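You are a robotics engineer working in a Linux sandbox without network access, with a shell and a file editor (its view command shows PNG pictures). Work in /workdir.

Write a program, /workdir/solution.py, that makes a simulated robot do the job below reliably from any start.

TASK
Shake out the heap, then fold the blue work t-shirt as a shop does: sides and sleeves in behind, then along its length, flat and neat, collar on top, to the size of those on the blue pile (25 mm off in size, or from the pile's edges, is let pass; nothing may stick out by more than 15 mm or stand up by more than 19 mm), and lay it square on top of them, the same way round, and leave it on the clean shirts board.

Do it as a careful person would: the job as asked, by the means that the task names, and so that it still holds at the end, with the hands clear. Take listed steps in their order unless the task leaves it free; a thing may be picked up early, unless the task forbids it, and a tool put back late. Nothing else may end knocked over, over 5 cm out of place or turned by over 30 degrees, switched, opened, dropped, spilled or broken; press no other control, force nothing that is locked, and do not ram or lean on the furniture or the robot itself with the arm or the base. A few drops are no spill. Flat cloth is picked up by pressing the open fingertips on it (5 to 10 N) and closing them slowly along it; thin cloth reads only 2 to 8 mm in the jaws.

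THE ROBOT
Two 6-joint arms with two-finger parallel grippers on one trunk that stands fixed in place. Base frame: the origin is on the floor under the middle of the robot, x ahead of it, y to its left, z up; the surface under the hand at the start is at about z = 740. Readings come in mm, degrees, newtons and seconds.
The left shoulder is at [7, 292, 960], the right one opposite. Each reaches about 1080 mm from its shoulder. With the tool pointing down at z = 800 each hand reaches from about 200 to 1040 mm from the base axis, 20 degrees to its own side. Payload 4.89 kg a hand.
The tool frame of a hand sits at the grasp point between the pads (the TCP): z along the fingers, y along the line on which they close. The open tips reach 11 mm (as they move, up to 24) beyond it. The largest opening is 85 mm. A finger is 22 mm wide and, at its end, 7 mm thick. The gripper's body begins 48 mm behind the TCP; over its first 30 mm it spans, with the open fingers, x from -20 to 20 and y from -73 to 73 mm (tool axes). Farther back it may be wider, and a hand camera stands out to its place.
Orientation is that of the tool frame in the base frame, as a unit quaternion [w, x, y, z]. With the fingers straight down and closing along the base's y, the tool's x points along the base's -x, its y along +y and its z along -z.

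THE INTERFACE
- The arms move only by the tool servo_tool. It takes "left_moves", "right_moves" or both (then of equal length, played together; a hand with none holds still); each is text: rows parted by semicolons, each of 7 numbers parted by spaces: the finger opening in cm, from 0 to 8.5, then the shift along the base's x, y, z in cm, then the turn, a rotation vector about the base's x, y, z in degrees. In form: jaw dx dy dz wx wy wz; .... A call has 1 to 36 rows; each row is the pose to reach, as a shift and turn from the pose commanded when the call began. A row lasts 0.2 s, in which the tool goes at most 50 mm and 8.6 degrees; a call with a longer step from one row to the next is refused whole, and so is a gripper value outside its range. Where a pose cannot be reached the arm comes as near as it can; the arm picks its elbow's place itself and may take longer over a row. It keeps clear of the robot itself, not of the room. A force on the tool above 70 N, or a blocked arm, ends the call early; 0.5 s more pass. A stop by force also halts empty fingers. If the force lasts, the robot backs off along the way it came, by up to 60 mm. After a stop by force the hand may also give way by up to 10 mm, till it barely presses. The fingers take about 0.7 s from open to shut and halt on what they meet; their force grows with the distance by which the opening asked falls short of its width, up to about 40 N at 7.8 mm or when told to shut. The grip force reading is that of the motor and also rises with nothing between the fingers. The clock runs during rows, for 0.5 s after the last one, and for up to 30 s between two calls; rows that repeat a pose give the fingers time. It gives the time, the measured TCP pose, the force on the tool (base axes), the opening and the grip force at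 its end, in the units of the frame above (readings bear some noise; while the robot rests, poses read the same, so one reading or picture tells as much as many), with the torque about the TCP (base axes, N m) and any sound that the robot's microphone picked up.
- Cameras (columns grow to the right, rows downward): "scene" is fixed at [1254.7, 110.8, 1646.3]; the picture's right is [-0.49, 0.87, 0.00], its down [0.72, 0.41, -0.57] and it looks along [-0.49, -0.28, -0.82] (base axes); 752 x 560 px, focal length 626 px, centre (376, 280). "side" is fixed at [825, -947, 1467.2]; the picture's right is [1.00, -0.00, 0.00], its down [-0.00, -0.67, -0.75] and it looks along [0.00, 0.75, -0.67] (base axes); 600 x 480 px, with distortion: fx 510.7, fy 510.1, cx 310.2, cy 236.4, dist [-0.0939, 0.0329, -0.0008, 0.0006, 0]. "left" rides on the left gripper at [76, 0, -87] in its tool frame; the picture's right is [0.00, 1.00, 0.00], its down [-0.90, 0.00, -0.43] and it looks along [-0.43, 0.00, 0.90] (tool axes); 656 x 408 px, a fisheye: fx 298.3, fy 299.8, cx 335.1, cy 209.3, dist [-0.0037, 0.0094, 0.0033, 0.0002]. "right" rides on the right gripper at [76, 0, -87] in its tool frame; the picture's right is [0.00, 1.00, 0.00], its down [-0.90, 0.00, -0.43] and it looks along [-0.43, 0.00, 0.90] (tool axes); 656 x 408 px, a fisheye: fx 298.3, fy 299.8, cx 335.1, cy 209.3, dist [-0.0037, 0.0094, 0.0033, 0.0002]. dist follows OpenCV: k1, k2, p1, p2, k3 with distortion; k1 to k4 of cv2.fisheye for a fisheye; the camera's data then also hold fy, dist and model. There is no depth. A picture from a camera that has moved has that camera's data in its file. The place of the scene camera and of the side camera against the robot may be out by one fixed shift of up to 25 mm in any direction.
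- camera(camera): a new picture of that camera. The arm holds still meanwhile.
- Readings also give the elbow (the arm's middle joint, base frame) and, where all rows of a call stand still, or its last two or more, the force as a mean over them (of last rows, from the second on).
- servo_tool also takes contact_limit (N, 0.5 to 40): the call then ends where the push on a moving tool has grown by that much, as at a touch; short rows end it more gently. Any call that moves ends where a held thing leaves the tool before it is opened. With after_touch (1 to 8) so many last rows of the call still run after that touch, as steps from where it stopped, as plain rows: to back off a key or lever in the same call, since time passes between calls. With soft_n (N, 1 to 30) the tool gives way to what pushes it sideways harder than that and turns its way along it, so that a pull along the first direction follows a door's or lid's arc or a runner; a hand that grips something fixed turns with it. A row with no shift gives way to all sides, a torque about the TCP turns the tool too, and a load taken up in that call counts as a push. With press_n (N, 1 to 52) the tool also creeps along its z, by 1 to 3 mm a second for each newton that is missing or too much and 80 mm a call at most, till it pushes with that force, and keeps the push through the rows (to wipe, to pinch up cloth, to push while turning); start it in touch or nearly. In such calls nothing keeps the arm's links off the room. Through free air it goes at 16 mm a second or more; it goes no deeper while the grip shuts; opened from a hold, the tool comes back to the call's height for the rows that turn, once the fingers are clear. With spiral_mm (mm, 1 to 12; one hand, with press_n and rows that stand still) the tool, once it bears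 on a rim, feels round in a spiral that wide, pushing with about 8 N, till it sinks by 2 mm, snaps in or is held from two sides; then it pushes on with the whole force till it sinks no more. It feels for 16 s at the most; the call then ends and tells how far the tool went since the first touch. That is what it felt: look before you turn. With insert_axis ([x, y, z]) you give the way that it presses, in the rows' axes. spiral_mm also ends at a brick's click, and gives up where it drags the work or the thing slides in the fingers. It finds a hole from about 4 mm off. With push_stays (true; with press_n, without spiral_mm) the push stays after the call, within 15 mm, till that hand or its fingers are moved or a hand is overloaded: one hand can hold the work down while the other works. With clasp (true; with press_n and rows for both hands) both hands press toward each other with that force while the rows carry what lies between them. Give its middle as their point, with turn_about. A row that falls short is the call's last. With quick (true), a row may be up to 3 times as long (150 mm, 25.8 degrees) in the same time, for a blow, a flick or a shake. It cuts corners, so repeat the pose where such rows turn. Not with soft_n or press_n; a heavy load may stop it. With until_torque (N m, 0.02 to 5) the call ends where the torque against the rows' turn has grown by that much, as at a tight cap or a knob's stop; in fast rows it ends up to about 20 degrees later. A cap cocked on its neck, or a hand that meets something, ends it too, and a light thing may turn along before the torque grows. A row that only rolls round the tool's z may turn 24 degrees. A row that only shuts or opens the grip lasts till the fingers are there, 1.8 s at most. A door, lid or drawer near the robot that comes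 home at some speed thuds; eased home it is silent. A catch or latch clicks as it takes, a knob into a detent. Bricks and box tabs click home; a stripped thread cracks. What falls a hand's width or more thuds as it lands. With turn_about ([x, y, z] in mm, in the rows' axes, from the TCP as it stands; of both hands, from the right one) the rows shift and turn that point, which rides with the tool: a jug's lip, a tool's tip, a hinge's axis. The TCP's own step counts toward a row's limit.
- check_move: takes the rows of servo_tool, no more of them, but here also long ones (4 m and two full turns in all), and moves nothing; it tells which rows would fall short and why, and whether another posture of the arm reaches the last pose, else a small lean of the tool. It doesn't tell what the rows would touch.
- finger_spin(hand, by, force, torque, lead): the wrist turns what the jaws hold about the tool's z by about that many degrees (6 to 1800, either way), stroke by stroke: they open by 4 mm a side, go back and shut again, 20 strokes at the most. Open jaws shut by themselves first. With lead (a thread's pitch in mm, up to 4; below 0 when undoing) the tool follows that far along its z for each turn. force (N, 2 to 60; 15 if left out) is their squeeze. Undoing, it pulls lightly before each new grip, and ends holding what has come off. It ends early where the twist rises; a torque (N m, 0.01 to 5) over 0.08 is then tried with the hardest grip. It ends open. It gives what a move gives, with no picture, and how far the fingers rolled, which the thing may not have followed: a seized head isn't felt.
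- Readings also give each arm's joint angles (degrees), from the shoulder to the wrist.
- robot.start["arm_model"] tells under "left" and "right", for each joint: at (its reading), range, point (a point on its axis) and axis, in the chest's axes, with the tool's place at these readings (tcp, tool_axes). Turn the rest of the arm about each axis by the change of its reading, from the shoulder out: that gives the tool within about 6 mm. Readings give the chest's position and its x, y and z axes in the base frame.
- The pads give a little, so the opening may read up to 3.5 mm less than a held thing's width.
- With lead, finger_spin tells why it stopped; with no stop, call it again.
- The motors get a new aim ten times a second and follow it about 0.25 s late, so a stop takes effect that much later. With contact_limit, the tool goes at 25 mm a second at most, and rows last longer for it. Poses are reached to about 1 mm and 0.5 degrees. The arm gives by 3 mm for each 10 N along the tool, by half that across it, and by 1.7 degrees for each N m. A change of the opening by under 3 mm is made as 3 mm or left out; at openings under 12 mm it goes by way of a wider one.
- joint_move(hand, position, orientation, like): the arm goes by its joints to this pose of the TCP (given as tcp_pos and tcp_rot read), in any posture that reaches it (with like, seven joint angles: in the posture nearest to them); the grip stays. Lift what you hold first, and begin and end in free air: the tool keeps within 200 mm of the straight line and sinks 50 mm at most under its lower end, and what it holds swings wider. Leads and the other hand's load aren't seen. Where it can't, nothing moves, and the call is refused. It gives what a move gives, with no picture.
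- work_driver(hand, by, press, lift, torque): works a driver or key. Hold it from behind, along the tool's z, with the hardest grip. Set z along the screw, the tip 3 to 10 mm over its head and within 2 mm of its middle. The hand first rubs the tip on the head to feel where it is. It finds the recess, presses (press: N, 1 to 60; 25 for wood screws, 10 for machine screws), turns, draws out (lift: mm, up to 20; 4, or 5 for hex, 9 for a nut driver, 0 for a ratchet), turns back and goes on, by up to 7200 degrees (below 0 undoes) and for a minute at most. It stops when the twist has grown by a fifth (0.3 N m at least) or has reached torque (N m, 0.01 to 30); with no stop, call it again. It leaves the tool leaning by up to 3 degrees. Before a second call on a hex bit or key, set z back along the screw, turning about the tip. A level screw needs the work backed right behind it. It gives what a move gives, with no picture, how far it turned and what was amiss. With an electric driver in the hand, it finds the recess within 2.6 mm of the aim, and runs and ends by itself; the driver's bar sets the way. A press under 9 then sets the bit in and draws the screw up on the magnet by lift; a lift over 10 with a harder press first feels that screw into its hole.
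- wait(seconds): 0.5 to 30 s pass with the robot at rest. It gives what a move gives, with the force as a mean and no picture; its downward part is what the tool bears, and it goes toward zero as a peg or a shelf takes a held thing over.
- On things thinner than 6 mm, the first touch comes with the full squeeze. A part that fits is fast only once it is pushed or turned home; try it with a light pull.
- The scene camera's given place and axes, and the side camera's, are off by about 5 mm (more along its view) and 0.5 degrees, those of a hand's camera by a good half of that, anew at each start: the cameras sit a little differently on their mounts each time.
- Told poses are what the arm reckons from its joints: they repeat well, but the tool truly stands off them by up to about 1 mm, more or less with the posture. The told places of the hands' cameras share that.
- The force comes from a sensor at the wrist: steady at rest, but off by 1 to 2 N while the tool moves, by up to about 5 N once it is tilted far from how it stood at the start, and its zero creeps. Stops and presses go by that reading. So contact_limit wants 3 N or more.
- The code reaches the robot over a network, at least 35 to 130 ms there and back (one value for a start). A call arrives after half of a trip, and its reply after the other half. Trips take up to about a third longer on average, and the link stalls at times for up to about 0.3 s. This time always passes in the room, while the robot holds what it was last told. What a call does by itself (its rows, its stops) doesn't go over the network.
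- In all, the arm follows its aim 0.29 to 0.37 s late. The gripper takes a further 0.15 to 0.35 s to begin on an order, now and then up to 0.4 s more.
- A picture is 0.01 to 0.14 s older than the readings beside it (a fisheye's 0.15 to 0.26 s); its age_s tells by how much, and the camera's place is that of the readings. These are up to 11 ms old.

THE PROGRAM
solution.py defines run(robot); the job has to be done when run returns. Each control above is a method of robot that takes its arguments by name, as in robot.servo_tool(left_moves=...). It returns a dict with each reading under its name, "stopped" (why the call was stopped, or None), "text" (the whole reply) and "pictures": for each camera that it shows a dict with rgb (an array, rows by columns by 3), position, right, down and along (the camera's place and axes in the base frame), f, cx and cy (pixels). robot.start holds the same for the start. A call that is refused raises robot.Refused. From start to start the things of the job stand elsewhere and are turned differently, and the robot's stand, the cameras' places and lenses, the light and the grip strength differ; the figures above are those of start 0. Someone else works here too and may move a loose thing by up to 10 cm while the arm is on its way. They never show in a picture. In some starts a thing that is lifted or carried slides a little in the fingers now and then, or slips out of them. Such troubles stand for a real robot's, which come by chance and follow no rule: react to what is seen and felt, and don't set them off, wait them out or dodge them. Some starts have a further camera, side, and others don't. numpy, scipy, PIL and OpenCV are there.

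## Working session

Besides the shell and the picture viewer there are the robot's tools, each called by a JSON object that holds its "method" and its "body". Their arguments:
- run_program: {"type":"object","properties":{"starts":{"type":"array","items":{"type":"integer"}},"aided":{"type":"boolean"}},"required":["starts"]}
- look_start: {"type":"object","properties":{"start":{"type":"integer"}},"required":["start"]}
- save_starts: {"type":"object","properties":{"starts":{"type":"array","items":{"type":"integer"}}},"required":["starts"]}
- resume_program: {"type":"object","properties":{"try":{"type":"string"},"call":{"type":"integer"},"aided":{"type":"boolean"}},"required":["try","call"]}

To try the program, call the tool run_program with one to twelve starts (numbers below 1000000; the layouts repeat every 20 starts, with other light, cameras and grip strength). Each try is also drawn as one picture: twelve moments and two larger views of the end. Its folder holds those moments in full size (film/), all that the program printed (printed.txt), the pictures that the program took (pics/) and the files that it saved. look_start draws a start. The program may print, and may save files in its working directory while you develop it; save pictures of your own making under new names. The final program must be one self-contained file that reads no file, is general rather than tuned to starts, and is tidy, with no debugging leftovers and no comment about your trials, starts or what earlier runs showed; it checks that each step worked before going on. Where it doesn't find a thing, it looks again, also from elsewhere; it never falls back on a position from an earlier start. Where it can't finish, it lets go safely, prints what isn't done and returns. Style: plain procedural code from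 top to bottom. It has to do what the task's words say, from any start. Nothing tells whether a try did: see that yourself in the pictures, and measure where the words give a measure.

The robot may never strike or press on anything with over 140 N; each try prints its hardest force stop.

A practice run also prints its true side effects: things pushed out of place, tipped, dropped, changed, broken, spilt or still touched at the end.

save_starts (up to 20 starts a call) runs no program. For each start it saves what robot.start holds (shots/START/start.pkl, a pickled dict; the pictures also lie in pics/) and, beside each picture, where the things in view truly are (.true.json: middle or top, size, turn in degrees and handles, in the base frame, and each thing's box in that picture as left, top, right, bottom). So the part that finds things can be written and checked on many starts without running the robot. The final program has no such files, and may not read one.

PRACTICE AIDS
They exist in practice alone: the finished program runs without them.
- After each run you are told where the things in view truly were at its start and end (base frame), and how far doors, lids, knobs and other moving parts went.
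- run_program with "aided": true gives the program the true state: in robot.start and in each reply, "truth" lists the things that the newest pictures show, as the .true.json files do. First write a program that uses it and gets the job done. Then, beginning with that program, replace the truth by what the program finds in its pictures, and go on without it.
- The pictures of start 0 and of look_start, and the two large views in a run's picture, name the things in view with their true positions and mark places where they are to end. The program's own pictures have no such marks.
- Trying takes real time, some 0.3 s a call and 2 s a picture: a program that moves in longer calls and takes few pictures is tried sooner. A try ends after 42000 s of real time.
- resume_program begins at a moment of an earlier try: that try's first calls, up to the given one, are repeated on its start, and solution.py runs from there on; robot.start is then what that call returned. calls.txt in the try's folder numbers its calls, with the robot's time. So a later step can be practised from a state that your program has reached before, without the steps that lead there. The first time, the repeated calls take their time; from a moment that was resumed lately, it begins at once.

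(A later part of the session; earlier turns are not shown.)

```bash
cd /workdir; sed -n 1,420p dev/prog.py
```

```text
"""Shake out a heaped t-shirt, fold it as a shop does and lay it on the folded pile.

Lengths are in mm and angles in degrees, all in the base frame.
"""
from types import SimpleNamespace

import cv2
import numpy as np
from scipy import ndimage
from scipy.optimize import least_squares
from scipy.spatial.transform import Rotation

HANDS = ("left", "right")
SIDE = {"left": 1, "right": -1}
OTHER = {"left": "right", "right": "left"}
X, Y, Z = np.eye(3)
TABLE = 740.0

# The arms: first joint, reach of upper arm and forearm, fingertips beyond the TCP.
BASE = {hand: np.array([60.0, 420.0 * SIDE[hand], 960.0]) for hand in HANDS}
REACH = 805.0
TIP = 24.0
DOWN = np.diag([-1.0, 1.0, -1.0])

# The cut of the shirt, as (across from its middle, down from the collar).
OUTLINE = np.array([(0, 13), (25, 11.5), (45, 8), (60, 4), (75, -5), (90, 8), (110, 18), (210, 62)])
NECK, HALF_HEM, SHIRT_LENGTH = 150.0, 237.0, 688.0
COLLAR_TIPS = 14.0     # too thin to show in a folded shirt's outline
BOARD = np.array([300.0, 390.0])

# With its sides folded in, the shirt is to lie in a lane with this heading from hem to collar,
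# the fold across it at this y: both hands then reach all the way from there to the pile.
LANE_YAW, FOLD_Y = 82.0, 355.0
TAPER = 30.0           # the hem is folded narrower, so that it stays hidden under the chest

# Pictures are redrawn as maps of the table with this grid.
CELL = 2.5
CORNER = np.array([480.0, -760.0])
GRID = (CORNER + CELL * np.moveaxis(np.mgrid[:308, :608], 0, -1)).astype(np.float32)

PINCH = 36.0      # opening from which flat cloth is pinched; half of it ends up in the jaws
PATIENCE = 520.0  # seconds after which the shirt is not spread out anew

S = SimpleNamespace()   # the robot, its last reply and what has been measured so far


class Setback(Exception):
    """A step did not work out."""


# ---------------------------------------------------------------- geometry

def vec(*values):
    return np.array(values, float)


def unit(v):
    return v / max(np.linalg.norm(v), 1e-9)


def heading(angle):
    return vec(np.cos(np.radians(angle)), np.sin(np.radians(angle)))


def azimuth(v):
    return np.degrees(np.arctan2(v[1], v[0]))


def wrap(angle):
    return (angle + 180) % 360 - 180


def left_of(v):
    return vec(-v[1], v[0])


def axes_of(angle):
    """The directions along and across a heading, as columns."""
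    return np.c_[heading(angle), left_of(heading(angle))]


def turn(x, y, z):
    return cv2.Rodrigues(np.radians(vec(x, y, z)))[0]


# ---------------------------------------------------------------- arms

def spot(x, y, height, az=0.0, lean=(0, 0), jaw=0.0):
    """A waypoint: the fingertips' place and height over the table, the heading across the
    jaws, the tool's lean towards x and y, and the opening."""
    return vec(x, y, height, az, lean[0], lean[1], jaw)


def changed(base, shift=(0, 0, 0), jaw=None):
    return np.r_[base[:3] + shift, base[3:6], base[6] if jaw is None else jaw]


def stretch(hand, tcp, axes):
    """How far upper arm and forearm have to reach for this tool pose."""
    z = axes[:, 2]
    wrist = tcp - 242 * z - BASE[hand]
    offset = np.degrees(np.arcsin(134 / max(np.hypot(wrist[0], wrist[1]), 135)))
    out = heading(azimuth(wrist) + SIDE[hand] * offset)
    wrist = wrist - 100 * unit(vec(-z[2] * out[0], -z[2] * out[1], z[:2] @ out))
    return np.hypot(wrist[:2] @ out, wrist[2])


def leaning_pose(way, lean):
    axes = turn(lean[1], -lean[0], 0) @ turn(0, 0, way[3]) @ DOWN
    return way[:3] + TABLE * Z - TIP * axes[:, 2], axes


def needed_lean(hand, way, towards, most):
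    """The least further lean in this direction with which the hand reaches the waypoint."""
    def reaches(angle):
        return stretch(hand, *leaning_pose(way, way[4:6] + angle * towards)) < REACH
    if reaches(0):
        return 0.0
    low, high = 0.0, most
    if not reaches(high):
        return None
    while high - low > 0.3:
        middle = (low + high) / 2
        low, high = (low, middle) if reaches(middle) else (middle, high)
    return high


def tool_pose(hand, way):
    """The pose for a waypoint: a far one is reached by leaning outward, or nearly reached."""
    outward = unit(way[:2] - BASE[hand][:2])
    most = max(np.interp(way[2], (0, 300, 900), (50, 80, 115)) - way[4:6] @ outward, 0)
    for short in range(0, 30, 2):
        near = changed(way, np.r_[-short * outward, 0])
        lean = needed_lean(hand, near, outward, most)
        if lean is not None:
            return leaning_pose(near, way[4:6] + lean * outward)
    raise Setback(f"a place is out of the {hand} hand's reach")


def measured(hand):
    w, x, y, z = S.last[hand + "_tcp_rot"]
    return vec(*S.last[hand + "_tcp_pos"]), Rotation.from_quat([x, y, z, w]).as_matrix()


def here(hand):
    """The waypoint at which the hand stands."""
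    tcp, axes = measured(hand)
    tips = tcp + TIP * axes[:, 2] - TABLE * Z
    lean = np.degrees(np.arccos(np.clip(-axes[2, 2], -1, 1))) * unit(axes[:2, 2])
    az = azimuth(-(turn(-lean[1], lean[0], 0) @ axes)[:, 0])
    outward = azimuth(tips - BASE[hand])
    return spot(*tips, outward + wrap(az - outward), lean, S.jaw[hand])


def send(rows, **options):
    """Play rows of (opening, shift, turn) for one hand or both."""
    moves = {hand + "_moves": "; ".join(
        " ".join(f"{value:.3f}" for value in (row[0] / 10, *row[1:4] / 10, *row[4:]))
        for row in np.array(rows[hand], float)) for hand in rows}
    try:
        S.last = S.robot.servo_tool(**moves, **options)
    except S.robot.Refused as refusal:
        note("REFUSED", refusal)  # DBG
        S.last = {**S.robot.wait(seconds=0.5), "stopped": "refused"}
    for hand in rows:
        S.jaw[hand] = rows[hand][-1][0]
    log(options)  # DBG
    stop = S.last["stopped"] or ""
    if "limit" in stop or "blocked" in stop:
        raise Setback("a hand met something hard")


def sample(paths, step):
    """Tool poses along the hands' paths, a row apart, and the leg that each belongs to."""
    spin = 8.3 if step <= 48 else min(24.0, step / 4)
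    poses = {hand: [(*measured(hand), S.jaw[hand])] for hand in paths}
    start = {hand: here(hand) for hand in paths}
    legs = [0]
    for leg in range(max(map(len, paths.values()))):
        goal = {hand: path[min(leg, len(path) - 1)] for hand, path in paths.items()}
        span = max(max(np.linalg.norm((goal[hand] - start[hand])[:3]) / step,
                       np.linalg.norm((goal[hand] - start[hand])[3:6]) / spin) for hand in paths)
        count = max(1, int(np.ceil(span)))
        for share in np.arange(1, count + 1) / count:
            aim = {hand: tool_pose(hand, start[hand] + share * (goal[hand] - start[hand]))
                   for hand in paths}
            jump = {hand: (aim[hand][0] - poses[hand][-1][0], np.degrees(
                cv2.Rodrigues(aim[hand][1] @ poses[hand][-1][1].T)[0].ravel())) for hand in paths}
            parts = max(1, *(int(np.ceil(max(np.linalg.norm(shift) / (49 if step <= 48 else 140),
                                             np.linalg.norm(angle) / (8.5 if step <= 48 else 25))))
                             for shift, angle in jump.values()))
            for hand, (shift, angle) in jump.items():
                tcp, axes, _ = poses[hand][-1]
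                poses[hand] += [(tcp + shift * k / parts, turn(*angle * k / parts) @ axes,
                                 goal[hand][6]) for k in range(1, parts + 1)]
            legs += [leg] * parts
        start = goal
    return poses, legs


def move(step=45.0, rest=0, **paths):
    """Take the hands through their waypoints together, at `step` mm a row at most."""
    for _ in range(5):
        poses, legs = sample(paths, step)
        whole = len(legs) <= 37
        rows = {}
        for hand, ((tcp0, axes0, _), *ahead) in poses.items():
            ahead = (ahead + ahead[-1:] * rest)[:36]
            turns = Rotation.from_matrix([axes @ axes0.T for _, axes, _ in ahead])
            rows[hand] = [(jaw, *tcp - tcp0, *angle) for (tcp, _, jaw), angle
                          in zip(ahead, turns.as_rotvec(degrees=True))]
        send(rows, **({"quick": True} if step > 48 else {}))
        off = sum(np.linalg.norm(vec(*(pose[0] for pose in poses[hand])) - measured(hand)[0], axis=1)
                  for hand in paths)
        if whole and off[-1] < 25 and not S.last["stopped"]:
            return
        leg = legs[min(int(off[:37].argmin()) + 1, len(legs) - 1)]
        paths = {hand: path[min(leg, len(path) - 1):] for hand, path in paths.items()}
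    raise Setback("an arm did not get to its place")


def work_jaws(openings, **options):
    """Step each hand's fingers through its openings; the hair of a shift keeps each row short."""
    send({hand: [(opening, *0.6 * (k % 2 - 0.5) * measured(hand)[1][:, 0], 0, 0, 0)
                 for k, opening in enumerate(openings[hand])] for hand in openings}, **options)


def holds(hand):
    return S.jaw[hand] == 0 and S.last[hand + "_width"] > 0.8


def check_hold(*hands):
    for hand in hands:
        if not holds(hand):
            raise Setback(f"the {hand} hand lost the cloth")


def shake(hands, depth):
    send({hand: [(0, 0, 0, -depth * low, 0, 0, 0) for low in (1, 0, 1, 0, 0, 0)] for hand in hands},
         quick=True)
    check_hold(*hands)


def let_go(*hands, opening=40.0, back=45.0):
    """Open the fingers and draw them straight out of the cloth."""
    send({hand: [(opening, 0, 0, 0, 0, 0, 0)] + [(opening, *-back * share * measured(hand)[1][:, 2], 0, 0, 0)
                                                  for share in (0.25, 0.6, 1)] for hand in hands})


def pinch_spot(hand, place, az, opening=PINCH, tilt=0.0, level=0.0):
    """Both fingertips just over cloth at this level; the tool may only tilt across the jaws."""
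    across = heading(az) * np.sign(heading(az) @ (place - BASE[hand][:2]))
    way = spot(*place, level + 4 - 0.0011 * opening ** 2, az, tilt * across, opening)
    lean = needed_lean(hand, changed(way, 20 * Z), across, 36 - tilt)
    if lean is None:
        raise Setback(f"the cloth is out of the {hand} hand's reach")
    tilt += lean
    return spot(*place, way[2] + 11 * abs(np.sin(np.radians(tilt))), az, tilt * across, opening)


def pinch(**grips):
    """Pinch flat cloth; each grip begins with a place and the heading of the ridge."""
    down = {hand: pinch_spot(hand, *grip) for hand, grip in grips.items()}
    move(70, **{hand: [changed(way, up * Z) for up in (80, 30, 8, 0)] for hand, way in down.items()})
    for _ in range(2):
        steps = round(max(way[6] for way in down.values()) / 6) - 1
        work_jaws({hand: [way[6], *np.linspace(way[6], 13, steps)] for hand, way in down.items()}, press_n=7)
        send({hand: [(0, 0, 0, up, 0, 0, 0) for up in (-0.4, 0, -0.4, 0, 1, 2.2, 3.5)] for hand in down})
        down = {hand: way for hand, way in down.items() if not holds(hand)}
        if not down:
            return
        move(**{hand: [changed(way, 15 * Z, jaw=0), changed(way, 16 * Z), changed(way, 17 * Z),
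                       changed(way, 18 * Z), way] for hand, way in down.items()})
    raise Setback("the fingers did not catch the cloth")


# ---------------------------------------------------------------- seeing

def redraw(picture, points):
    """The colours that a hand camera's picture has at these points of the room."""
    seen = (np.float32(points) - np.float32(picture["position"])) @ np.float32(picture["frame"]).T
    x, y, z = np.moveaxis(seen, -1, 0)
    radius = np.hypot(x, y) + 1e-6
    angle = np.arctan2(radius, z)
    scale = angle * np.polyval(np.float32([*picture["dist"][::-1], 1]), angle * angle) / radius
    columns, rows = picture["cx"] + picture["f"] * x * scale, picture["cy"] + picture["fy"] * y * scale
    return np.float32(cv2.remap(np.ascontiguousarray(picture["rgb"]), np.float32(columns),
                                np.float32(rows), cv2.INTER_LINEAR))


def blur(values, radius):
    return cv2.GaussianBlur(values, (0, 0), radius)


def relative(rgb):
    """Colours taken relative to the bright, plain table or wall behind things."""
    some = rgb[::4, ::4].reshape(-1, 3)
    light = some.min(axis=1)
    return rgb / np.maximum(np.median(some[light >= 0.6 * np.percentile(light, 90)], axis=0), 1)


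def colours(picture, height=0.0):
    """A picture as a map of the level plane at this height over the table."""
    return relative(redraw(picture, np.dstack([GRID, np.full(GRID.shape[:2], TABLE + height, np.float32)])))


def corrected(picture, error):
    """The picture with its camera set right for this error of its mount (mm, tenths of degrees)."""
    return {**picture, "position": picture["position"] + error[:3] @ picture["frame"],
            "frame": turn(*error[3:] / 10) @ picture["frame"]}


def photo(hand):
    reply = S.robot.camera(camera=hand)
    log("photo " + hand, reply)  # DBG
    picture = reply["pictures"][hand]
    frame = vec(picture["right"], picture["down"], picture["along"])
    return corrected({**picture, "frame": frame}, S.mount[hand])


def blueness(tone):
    return (tone[..., 2] - tone[..., 0]) / (tone[..., 2] + tone[..., 0] + 0.1)


def cloth_in(tone):
    """Where the blue cloth is; the arms' light blue caps are brighter than it."""
    blue = blueness(tone) > 0.135
    caps = cv2.morphologyEx(np.uint8((blueness(tone) > 0.2) & (tone[..., 1] > 1.05)),
                            cv2.MORPH_OPEN, np.ones((5, 5), np.uint8))
    return blue & (cv2.dilate(caps, np.ones((15, 15), np.uint8)) == 0) & (tone[..., 2] > 0.2)


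def patches(mask, least=4000.0):
    """The mask's connected patches with their holes filled, largest first."""
    mask = cv2.morphologyEx(np.uint8(mask), cv2.MORPH_OPEN, np.ones((3, 3), np.uint8))
    rims = cv2.findContours(mask, cv2.RETR_EXTERNAL, cv2.CHAIN_APPROX_NONE)[0]
    rims = sorted((rim for rim in rims if cv2.contourArea(rim) * CELL ** 2 > least),
                  key=cv2.contourArea, reverse=True)
    return [cv2.drawContours(np.zeros_like(mask), [rim], 0, 1, -1) > 0 for rim in rims]


def area(mask):
    return np.count_nonzero(mask) * CELL ** 2


def rim_of(patch):
    rim = max(cv2.findContours(np.uint8(patch), cv2.RETR_EXTERNAL, cv2.CHAIN_APPROX_NONE)[0], key=len)
    return CORNER + CELL * rim[:, 0, ::-1]


def depth_map(patch):
    """How far inside the patch each cell lies; below zero outside."""
    inside, outside = (cv2.distanceTransform(np.uint8(part), cv2.DIST_L2, 5) for part in (patch, ~patch))
    return CELL * np.where(patch, inside - 0.5, 0.5 - outside)


def read(values, points):
    cells = np.moveaxis((np.asarray(points) - CORNER) / CELL, -1, 0)
    return ndimage.map_coordinates(values, cells, order=1, mode="nearest")


def mount_error(pictures, patch, level):
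    """The error of a camera's mount that makes its views of the pile's top agree."""
    greys = [np.log(colours(picture, level).mean(axis=-1) + 0.04) for picture in pictures]
    greys = [np.uint8(np.clip(128 + 250 * (blur(grey, 1) - blur(grey, 12)), 0, 255)) for grey in greys]
    marks = cv2.goodFeaturesToTrack(greys[0], 25, 0.1, 6, mask=np.uint8(depth_map(patch) > 30))
    if marks is None:
        return np.zeros(6)
    rays = []
    for picture, grey in zip(pictures, greys):
        cells = cv2.calcOpticalFlowPyrLK(greys[0], grey, marks, None, winSize=(15, 15), maxLevel=1)[0]
        ray = np.c_[CORNER + CELL * cells[:, 0, ::-1], np.full(len(cells), TABLE + level)] - picture["position"]
        rays.append(ray / np.linalg.norm(ray, axis=1, keepdims=True) @ picture["frame"].T)

    def misfit(error):
        views = [corrected(picture, error) for picture in pictures]
        eyes = vec(*(view["position"] for view in views))[:, None, :, None]
        ways = vec(*(ray @ view["frame"] for ray, view in zip(rays, views)))
        sideways = np.eye(3) - ways[..., None] * ways[..., None, :]
        places = np.linalg.solve(sideways.sum(axis=0), (sideways @ eyes).sum(axis=0))
        return np.r_[(sideways @ (places - eyes)).ravel(), error]

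    fit = least_squares(misfit, np.zeros(6), loss="soft_l1", f_scale=1.5)
    note("mount", fit.x.round(1), np.abs(fit.fun[:-6]).mean().round(2), len(marks))  # DBG
    return fit.x if np.abs(fit.fun[:-6]).mean() < 0.6 and np.abs(fit.x).max() < 10 else np.zeros(6)


def weave(picture):
    """A picture of the cloth's fine grain, and of where there is lit cloth."""
    tone = relative(np.float32(picture["rgb"]))
    grey, soft = np.log(tone.mean(axis=-1) + 0.04), blur(tone, 1)
    cloth = ndimage.binary_fill_holes((blueness(soft) > 0.12) & (soft[..., 2] > 0.4))
    cloth = cv2.erode(np.float32(cloth), np.ones((7, 7)))
    grain = np.tanh((blur(grey, 0.7) - blur(grey, 2.5)) / 0.015)
    return {**picture, "rgb": np.dstack([grain * cloth, cloth])}


def relief(pictures, middle, yaw, size, levels):
    """The unbroken cloth surface within a rectangle: its points, and at each of them the level
    at which the pictures agree."""
    along, across = np.meshgrid(*(np.arange(-side / 2, side / 2, 1.5) for side in size), indexing="ij")
    plane = middle + along[..., None] * heading(yaw) + across[..., None] * left_of(heading(yaw))
    weaves = [weave(picture) for picture in pictures]
    agreement = []
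    for level in levels:
        points = np.dstack([plane, np.full(along.shape, TABLE + level)])
        grain, cloth = np.moveaxis([redraw(picture, points) for picture in weaves], -1, 0)
        power = (grain ** 2).sum(axis=0)
        agreement.append(blur(grain.sum(axis=0) ** 2 - power, 5)
                         / (blur((cloth.sum(axis=0) - 1).clip(0) * power, 5) + 0.1))
    heights = levels[np.argmax(agreement, axis=0)]
    parts = ndimage.label((np.max(agreement, axis=0) > 0.35)
                          & (ndimage.morphological_gradient(heights, 3) <= 4))[0]
    surface = parts == np.bincount(parts[parts > 0], minlength=2)[1:].argmax() + 1
    heights = ndimage.grey_opening(np.where(surface, heights, np.median(heights)), 7)
    chart(np.where(surface, heights, np.nan))  # DBG
    if surface.mean() < 0.25:
        raise Setback("the pictures do not show the cloth's height")
    return plane[surface], heights[surface]
```

```bash
cd /workdir; sed -n 420,820p dev/prog.py
```

```text
def close_views(hand, middle, yaw, level):
    """Four pictures from just above a folded shirt."""
    ahead = -SIDE[hand] * heading(yaw)
    pictures = []
    for along, across in ((15, -55), (15, 55), (-125, 55), (-125, -55)):
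        place = middle + along * ahead + across * left_of(ahead)
        move(75, rest=2, **{hand: [spot(*place, level + 220, azimuth(ahead), jaw=85)]})
        pictures.append(photo(hand))
    return pictures


def over_table(y):
    """A waypoint from which a hand's camera overlooks the table at y."""
    return spot(S.edge + 20, y, 440, 0, (20, 0), 85)


def see_shirt(overhang=-3.0, **views):
    """Go to the hands' lookouts and return the shirt's patch and the colour map."""
    move(75, rest=2, **{hand: [over_table(y)] for hand, y in views.items()})
    for _ in range(2):
        maps = [colours(photo(hand)) for hand in views]
        nearer = np.abs(GRID[..., 1:] - vec(*views.values())).argmin(axis=-1)
        tone = np.where(nearer[..., None] == 0, maps[0], maps[-1])
        on_table = (GRID[..., 0] > S.edge + 3) | (GRID[..., 0] > S.edge - overhang) & (tone[..., 2] > 0.55)
        found = patches(cloth_in(tone) & on_table & (GRID[..., 1] > S.clear))
        if found:
            show(tone, found[0])  # DBG
            return found[0], tone
        move(75, rest=2, **{hand: [changed(over_table(y), 60 * Z)] for hand, y in views.items()})
    raise Setback("the shirt is not in sight")


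def end_of(patch, towards, inset=22.0):
    """A place just inside the patch's end in this direction."""
    points = GRID[patch].astype(float)
    end = points[(points @ towards).argmax()]
    inward = unit(points[np.linalg.norm(points - end, axis=1) < 70].mean(axis=0) - end)
    place = end + inset * inward
    place[0] = max(place[0], S.edge + 28)
    mark(place)  # DBG
    return place


def lowest_in(picture, axis):
    """The lowest end of the cloth that hangs round the upright line through `axis`: where the
    camera's ray to it crosses the upright plane through that line."""
    eye = picture["position"]
    side = np.r_[left_of(unit(axis - eye[:2])), 0]
    rise, across = CELL * np.mgrid[-20:100, -70:71]
    points = np.r_[axis, eye[2]] + rise[..., None] * Z + across[..., None] * side
    tone = blur(relative(redraw(picture, points)), 0.8)
    cloth = (tone[..., 2] > 1.14 * tone[..., 0] + 0.008) & (tone[..., 0] < 0.4)
    found = [patch for patch in patches(cloth, 1200) if rise[patch].max() > 40]
    glance(tone, found)  # DBG
    if not found:
        return None
    cloth = np.any(found, axis=0)
    band = cloth & (rise <= rise[cloth].min() + 22)
    parts = ndimage.label(band)[0]
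    end = points[parts == parts[band][0]]
    return vec(*end[:, :2].mean(axis=0), end[:, 2].min())


def find_collar(patch):
    """Fit neck and shoulders to the patch's rim: the collar's middle, the way down the shirt,
    and the mean distance by which the rim differs."""
    across = np.linspace(-130, 130, 41)
    down = np.interp(np.abs(across), *OUTLINE.T)
    depth = depth_map(patch)

    def misfit(middle, axis):
        side = axis[..., ::-1] * (-1, 1)
        return read(depth, middle[..., None, :] + across[:, None] * side[..., None, :]
                    + down[:, None] * axis[..., None, :])

    rim = rim_of(patch)
    run = np.r_[0, np.cumsum(np.linalg.norm(np.diff(np.vstack([rim, rim]), axis=0), axis=1))]
    other = rim[np.searchsorted(run, run[:len(rim)] + 1.09 * NECK) % len(rim)]
    middles, chords = (rim + other) / 2, other - rim
    axes = chords[:, ::-1] * (-1, 1) / (np.linalg.norm(chords, axis=1, keepdims=True) + 1e-6)
    axes[read(depth, middles + 50 * axes) < read(depth, middles - 50 * axes)] *= -1
    middles += 4 * axes
    best = np.minimum(np.abs(misfit(middles, axes)), 15).mean(axis=1).argmin()
    fit = least_squares(lambda p: misfit(p[:2], heading(p[2])), [*middles[best], azimuth(axes[best])],
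                        loss="soft_l1", diff_step=1e-3, max_nfev=15)
    error = np.minimum(np.abs(fit.fun), 15).mean()
    note("collar", fit.x.round(), "error", round(error, 2))  # DBG
    mark(*(fit.x[:2] + across[:, None] * left_of(heading(fit.x[2])) + down[:, None] * heading(fit.x[2])), size=0)  # DBG
    return SimpleNamespace(middle=fit.x[:2], axis=heading(fit.x[2]), error=error)


def near_side(axis):
    """The direction across the shirt that points to the robot."""
    return left_of(axis) * np.sign(axis[1])


def shoulder_grip(patch, collar, widest):
    """A grip just inside the near shoulder's edge, at most this far from the shirt's middle."""
    side = near_side(collar.axis)
    for across in np.arange(widest, 85, -10):
        down = np.interp(across, *OUTLINE.T) + np.arange(-45.0, 46)
        line = collar.middle + across * side + down[:, None] * collar.axis
        inside = read(np.float32(patch), np.vstack([line, line[-1] + 22 * side])) > 0.5
        place = line[inside[:-1].argmax()] + 18 * collar.axis
        if not inside[0] and inside[-2:].all() and place[0] > S.edge + 22:
            mark(place)  # DBG
            return place, azimuth(collar.axis)
    return None


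def find_hem_corner(patch, collar):
    """The near corner of the hem, with the directions along the hem and up the side."""
    middle, axis = collar.middle, collar.axis
    rim = rim_of(patch)
    corner = rim[(rim @ (axis + near_side(axis))).argmax()]
    if not 0.85 < np.linalg.norm(corner - middle) / SHIRT_LENGTH < 1.18:
        return None
    ahead = (rim - corner) @ (axis - near_side(axis))
    gap = np.linalg.norm(rim - corner, axis=1)
    lines = []
    for part in (ahead > 0, ahead < 0):
        points = rim[part & (gap > 30) & (gap < 150)]
        if len(points) < 15:
            return None
        dx, dy, x, y = cv2.fitLine(np.float32(points), cv2.DIST_HUBER, 0, 0.01, 0.01).ravel()
        lines.append((vec(x, y), vec(dx, dy) * np.sign(vec(dx, dy) @ (vec(x, y) - corner))))
    (on_hem, hem), (on_side, side) = lines
    if abs(hem @ side) > 0.5:
        return None
    meet = on_hem + hem * np.linalg.solve(np.c_[hem, -side], on_side - on_hem)[0]
    flaw = max(np.linalg.norm(meet - corner) - 10, 0) + abs(
        np.linalg.norm(meet - middle) - np.hypot(HALF_HEM, SHIRT_LENGTH)) / 2
    note("hem corner", corner.round(), meet.round(), "hem", round(azimuth(hem)), "side", round(azimuth(side)), "from collar", round(np.linalg.norm(meet - middle)), "flaw", round(flaw))  # DBG
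    mark(meet, meet + 100 * hem, meet + 100 * side)  # DBG
    return SimpleNamespace(seen=corner, place=meet, hem=hem, side=side, flaw=flaw)


def print_on(patch, tone):
    """The middle of the white print on the shirt's front, if it is in view."""
    white = (depth_map(patch) > 15) & (blueness(tone) < 0.1) & (tone[..., 0] > 0.9)
    return GRID[white].mean(axis=0) if area(white) > 400 else None


def lies_under(hand, place, az):
    """Whether cloth has stayed on the table at the place from which the hand has lifted some."""
    along, across = np.mgrid[-8:15:2, -5:26:2]
    points = place + along[..., None] * heading(az) - across[..., None] * left_of(heading(az))
    picture = photo(hand)
    tone = redraw({**picture, "rgb": relative(np.float32(picture["rgb"]))},
                  np.dstack([points, np.full(along.shape, TABLE)]))
    note("under", (blueness(tone) > 0.135).mean().round(2), np.percentile(blueness(tone), [10, 30, 50, 90]).round(2))  # DBG
    return np.mean(blueness(tone) > 0.135) > 0.72


def patch_on_wood(tone, start):
    """The blue patch that has the wooden board round it."""
    wood = (blueness(tone) < -0.12) & (tone[..., 0] > 0.8) & (GRID[..., 0] > start)
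    beside_wood = cv2.dilate(np.uint8(wood), np.ones((9, 9), np.uint8)) > 0
    found = patches(cloth_in(tone) & (GRID[..., 0] > start))
    touch = [np.count_nonzero(patch & beside_wood) for patch in found]
    return found[int(np.argmax(touch))] if found and max(touch) >= 30 else None


def box_of(patch, yaw):
    """Middle, heading (the one nearest to `yaw`), length and width of a patch's rectangle."""
    middle, size, angle = cv2.minAreaRect(np.float32(rim_of(patch)))
    quarters = round(wrap(yaw - angle) / 90)
    length, width = size[::-1] if quarters % 2 else size
    return SimpleNamespace(middle=vec(*middle), yaw=wrap(angle + 90 * quarters),
                           length=length + CELL / 2, width=width + CELL / 2)


def pile_from_above(picture, height):
    """The rectangle of the pile's top at this height, headed towards its collar, and its print."""
    tone = colours(picture, height)
    lit = tone[..., 2] > 0.55
    found = [patch for patch in patches(cloth_in(tone) & lit, 60000)
             if np.linalg.norm(GRID[patch].mean(axis=0) - S.pile.middle) < 170]
    if not found:
        raise Setback("the pile is not in sight")
    show(tone, found[0])  # DBG
    box = box_of(found[0], S.pile.yaw)
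    box.length += COLLAR_TIPS
    box.middle += COLLAR_TIPS / 4 * heading(box.yaw)
    box.patch, box.print = found[0], print_on(found[0], tone)
    note("pile", round(height), box.middle.round(1), round(box.yaw, 1), round(box.length), round(box.width), box.print)  # DBG
    return box


def over_pile(**left):
    x, y = S.pile.middle
    move(75, rest=2, right=[spot(min(x - 20, 900), y - 45, 410, 90, jaw=85)], **left)
    return photo("right")


def find_edge(tone):
    """The x at which the table begins."""
    bare = (tone.min(axis=-1) > 0.6)[:, np.abs(GRID[0, :, 1]) < 450].mean(axis=1) > 0.4
    return float(GRID[bare.argmax(), 0, 0])


def survey():
    """Look the table over for its near edge and the pile; returns the picture."""
    for up in (0, 80):
        move(75, rest=2, left=[spot(560, 480, 440 + up, 0, (20, 0), 85)],
             right=[spot(560, -150, 460 + up, 0, (18, 0), 85)])
        picture = photo("right")
        tone = colours(picture)
        S.edge = find_edge(tone)
        pile = patch_on_wood(tone, S.edge + 3)
        if pile is not None:
            show(tone, pile)  # DBG
            S.pile = box_of(pile, 0)
            return picture
    raise Setback("the pile is not in sight")


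def measure_pile():
    """Measure the pile: its height, its rectangle and the room that it leaves. The views of it
    from three sides also tell how the right camera sits on its mount."""
    pictures = [survey(), over_pile()]
    pile = pile_from_above(pictures[1], 35)
    pictures += close_views("right", pile.middle, pile.yaw, 40)
    S.mount["right"] = mount_error([pictures[k] for k in (1, 0, 4, 5)], pile.patch, 40)
    pictures = [corrected(picture, S.mount["right"]) for picture in pictures]
    level = np.median(relief(pictures[2:], pile.middle, pile.yaw, (240, 180), np.arange(0.0, 120, 2))[1])
    S.rim, S.top = level - 7, level + 8
    S.pile = pile_from_above(pictures[1], S.rim)
    S.size = vec(S.pile.length, S.pile.width)
    S.clear = S.pile.middle[1] + np.abs(heading(S.pile.yaw)) @ BOARD / 2 + 14
    S.hem_y = max(-90.0, S.clear + 30)
    S.outline = S.rim, np.zeros(3)
    note("edge", S.edge, "top", S.top, "clear", S.clear)  # DBG


# ---------------------------------------------------------------- shaking out

def radial(hand, place):
    return azimuth(place - BASE[hand][:2])


def grab_heap(patch):
    """Take a handful from the middle of the heap, deeper at each try; returns the hand."""
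    depth = blur(depth_map(patch), 8)
    inner = GRID[depth > 0.6 * depth.max()]
    place = inner[(np.linalg.norm(inner - GRID[patch].mean(axis=0), axis=1)
                   + 2 * np.maximum(inner[:, 0] - S.edge - 350, 0)).argmin()]
    hand = "right" if np.linalg.norm(place - BASE["right"][:2]) < 990 else "left"
    place = place + 0.07 * (measured(hand)[0][:2] - (110, 0) - place)
    mark(place)  # DBG
    aside = {OTHER[hand]: [over_table(-500 * SIDE[hand])]}
    for height in (75, 45):
        move(70, **aside, **{hand: [spot(*place, up, radial(hand, place), jaw=40)
                                    for up in (180, height + 15, height)]})
        work_jaws({hand: [0] * 5})
        if holds(hand):
            return hand
    pinch(**{hand: (place, radial(hand, place), 50)})
    return hand


def pinch_near_end(patch):
    """Take the end that lies nearest: a sleeve with the left hand, or with the right one a corner
    of the hem, which trails less far. Returns the hand."""
    place = end_of(patch, heading(180 + (0, 25, -25)[S.setbacks % 3]))
    hand = "left" if place[0] < S.edge + 117 else "right"
    if np.linalg.norm(place - BASE[hand][:2]) > 1000:
        hand = OTHER[hand]
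    if holds("right"):
        let_go("right", opening=85)
    move(75, **{hand: [over_table(place[1])], OTHER[hand]: [over_table(-560 * SIDE[hand] + 120)]})
    pinch(**{hand: (place, radial(hand, place), 50)})
    return hand


def hanging(hand, height):
    """A waypoint from which the shirt hangs over the table where the other hand gets at it."""
    return spot(S.edge + 60, 100 * SIDE[hand], height, -45 * SIDE[hand])


def facing(hand, place, angle, back, up):
    """A waypoint with the open hand level and pointing at this place, from the hand's own side."""
    az = -SIDE[hand] * angle
    return spot(*place[:2] - back * heading(az), place[2] - TABLE + up, az, 90 * heading(az), 85)


def side_view(hand, place):
    """A waypoint from which the hand's camera sees this place from well to the side."""
    return changed(facing(hand, place, 48, 0, 50), (45, 200 * SIDE[hand], 0))


def sight(hand, axis):
    """The place of the hand's camera and the hanging shirt's lowest end as seen from there."""
    picture = photo(hand)
    return picture["position"], lowest_in(picture, axis)


def take_lowest(hand, drop):
    """Shake the shirt from the other hand, and take the end that then hangs lowest, expected
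    `drop` below it. Returns the distance between the hands."""
    holder = OTHER[hand]
    top = hanging(holder, min(drop + 260, 930))
    end = vec(*top[:2], TABLE + top[2] - drop)
    move(65, **{holder: [top], hand: [changed(side_view(hand, end), (0, 70 * SIDE[hand], 0))]})
    shake([holder], 120)
    bite, depth = 22, 20
    for _ in range(6):
        lift = np.clip(TABLE + 190 - end[2], 0, 940 - top[2])
        top, end = changed(top, lift * Z), vec(*top[:2], max(end[2] + lift, TABLE + 150))
        move(60, rest=2, **{holder: [top], hand: [side_view(hand, end)]})
        check_hold(holder)
        first_eye, first = sight(hand, end[:2])
        if first is None or abs(first[2] - end[2] - 25) > 65:
            end[2] = end[2] + 120 if first is None else first[2] - 15
            continue
        move(65, rest=2, **{hand: [facing(hand, first, 35, 170, 55)]})
        eye, second = sight(hand, first[:2])
        if second is None:
            continue
        share = np.linalg.solve(np.c_[second - eye, first_eye - first][:2], (first_eye - eye)[:2])[0]
        end = eye + np.clip(share, 0.6, 1.5) * (second - eye)
        note("end", end.round(), "share", round(share, 2))  # DBG
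        move(40, **{hand: [facing(hand, end, 35, back, bite) for back in (90, -depth)]})
        peek(hand)  # DBG
        work_jaws({hand: [0] * 5})
        if holds(hand):
            return np.linalg.norm(here(hand)[:3] - here(holder)[:3])
        move(**{hand: [changed(here(hand), jaw=85), facing(hand, end, 35, 170, 24)]})
        bite, depth = bite + 10, 70 - depth
    raise Setback("the shirt's lowest end could not be taken")


def hand_over(hand, length):
    """This hand raises its end of the shirt while the other lowers its own and lets go."""
    giver = OTHER[hand]
    ways = [changed(hanging(hand, 430), (0, -80 * SIDE[hand], 0)), hanging(hand, 640)]
    move(65, **{hand: ways, giver: [spot(S.edge + 60, way[1] + 0.63 * length * SIDE[giver], way[2] + up * length,
                                         -60 * SIDE[giver]) for way, up in zip(ways, (0.55, -0.35))]})
    check_hold(hand)
    let_go(giver, opening=85, back=70)


def shake_out(patch):
    """Pick the shirt up and pass it from hand to hand by its lowest end, until it is held by
    opposite corners. Returns the distance between them."""
    heaped = not holds("right") and area(patch) < 150000
    holder, drop = (grab_heap(patch), 470) if heaped else (pinch_near_end(patch), 740)
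    move(70, **{holder: [changed(here(holder), 220 * Z)]})
    for _ in range(4):
        length = take_lowest(OTHER[holder], drop)
        note("length", round(length))  # DBG
        if length > 570 and drop > 700:
            return length
        holder, drop = OTHER[holder], 740
        hand_over(holder, length)
    raise Setback("the shirt did not come loose")


def lay_down(span):
    """Stretch the shirt between the hands, shake it, draw it up over the table's edge and lower
    it. The hands end without tension between them, or it would jump when let go."""
    def both(*points):
        return {hand: [spot(S.edge + x + lead * (hand == "right"), S.hem_y + gap * (hand == "left"),
                            height, -90 * SIDE[hand]) for x, lead, gap, height in points] for hand in HANDS}

    ways = both((0, 0, span, 590))
    apart = 0.07 * abs(here("left")[2] - here("right")[2])
    for hand in HANDS:
        first = changed(here(hand), max(90 - here(hand)[2], 0) * Z)
        ways[hand][:0] = first, changed((first + ways[hand][0]) / 2, apart * SIDE[hand] * Y)
    move(60, **ways)
    shake(HANDS, 80)
    peek("scene")  # DBG
    tension = (S.last["right_wrist_force"][1] - S.last["left_wrist_force"][1]) / 2
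    slack = span - np.clip(5 * (tension - 1), 0, 70)
    move(45, **both((-35, 0, span, 560), (-35, 0, span, 400), (220, 10, span, 220),
                    (420, 40, (span + slack) / 2, 100), (425, 42, slack, 30)))
    check_hold("right")


def upend():
    """Shake the shirt with the held side nearly upright, so that nothing stays draped over it."""
    move(60, left=[changed(here("left"), 200 * Z), spot(S.edge + 70, 170, 880, -45)],
         right=[changed(here("right"), 60 * Z), spot(S.edge + 70, -15, 340, 90, (0, 60))])
    shake(HANDS, 100)
    peek("scene")  # DBG


def spread_further():
    """Look at the shirt and take the next step towards having it flat, front upward and with its
    collar to the left. Once it is, returns the grips at both ends of its near fold line."""
    if holds("right"):
        patch, tone = see_shirt(left=S.hem_y + 470)
    else:
        patch, tone = see_shirt(left=S.hem_y + 540, right=S.hem_y + 110)
    collar, front = find_collar(patch), print_on(patch, tone) is not None
    note("area", area(patch), "front", front, "turns", S.turns)  # DBG
    lengthwise = (area(patch) > 110000 and collar.error < 6.5 and collar.axis[1] < -0.4
                  and collar.middle[1] > S.hem_y + 400)
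```

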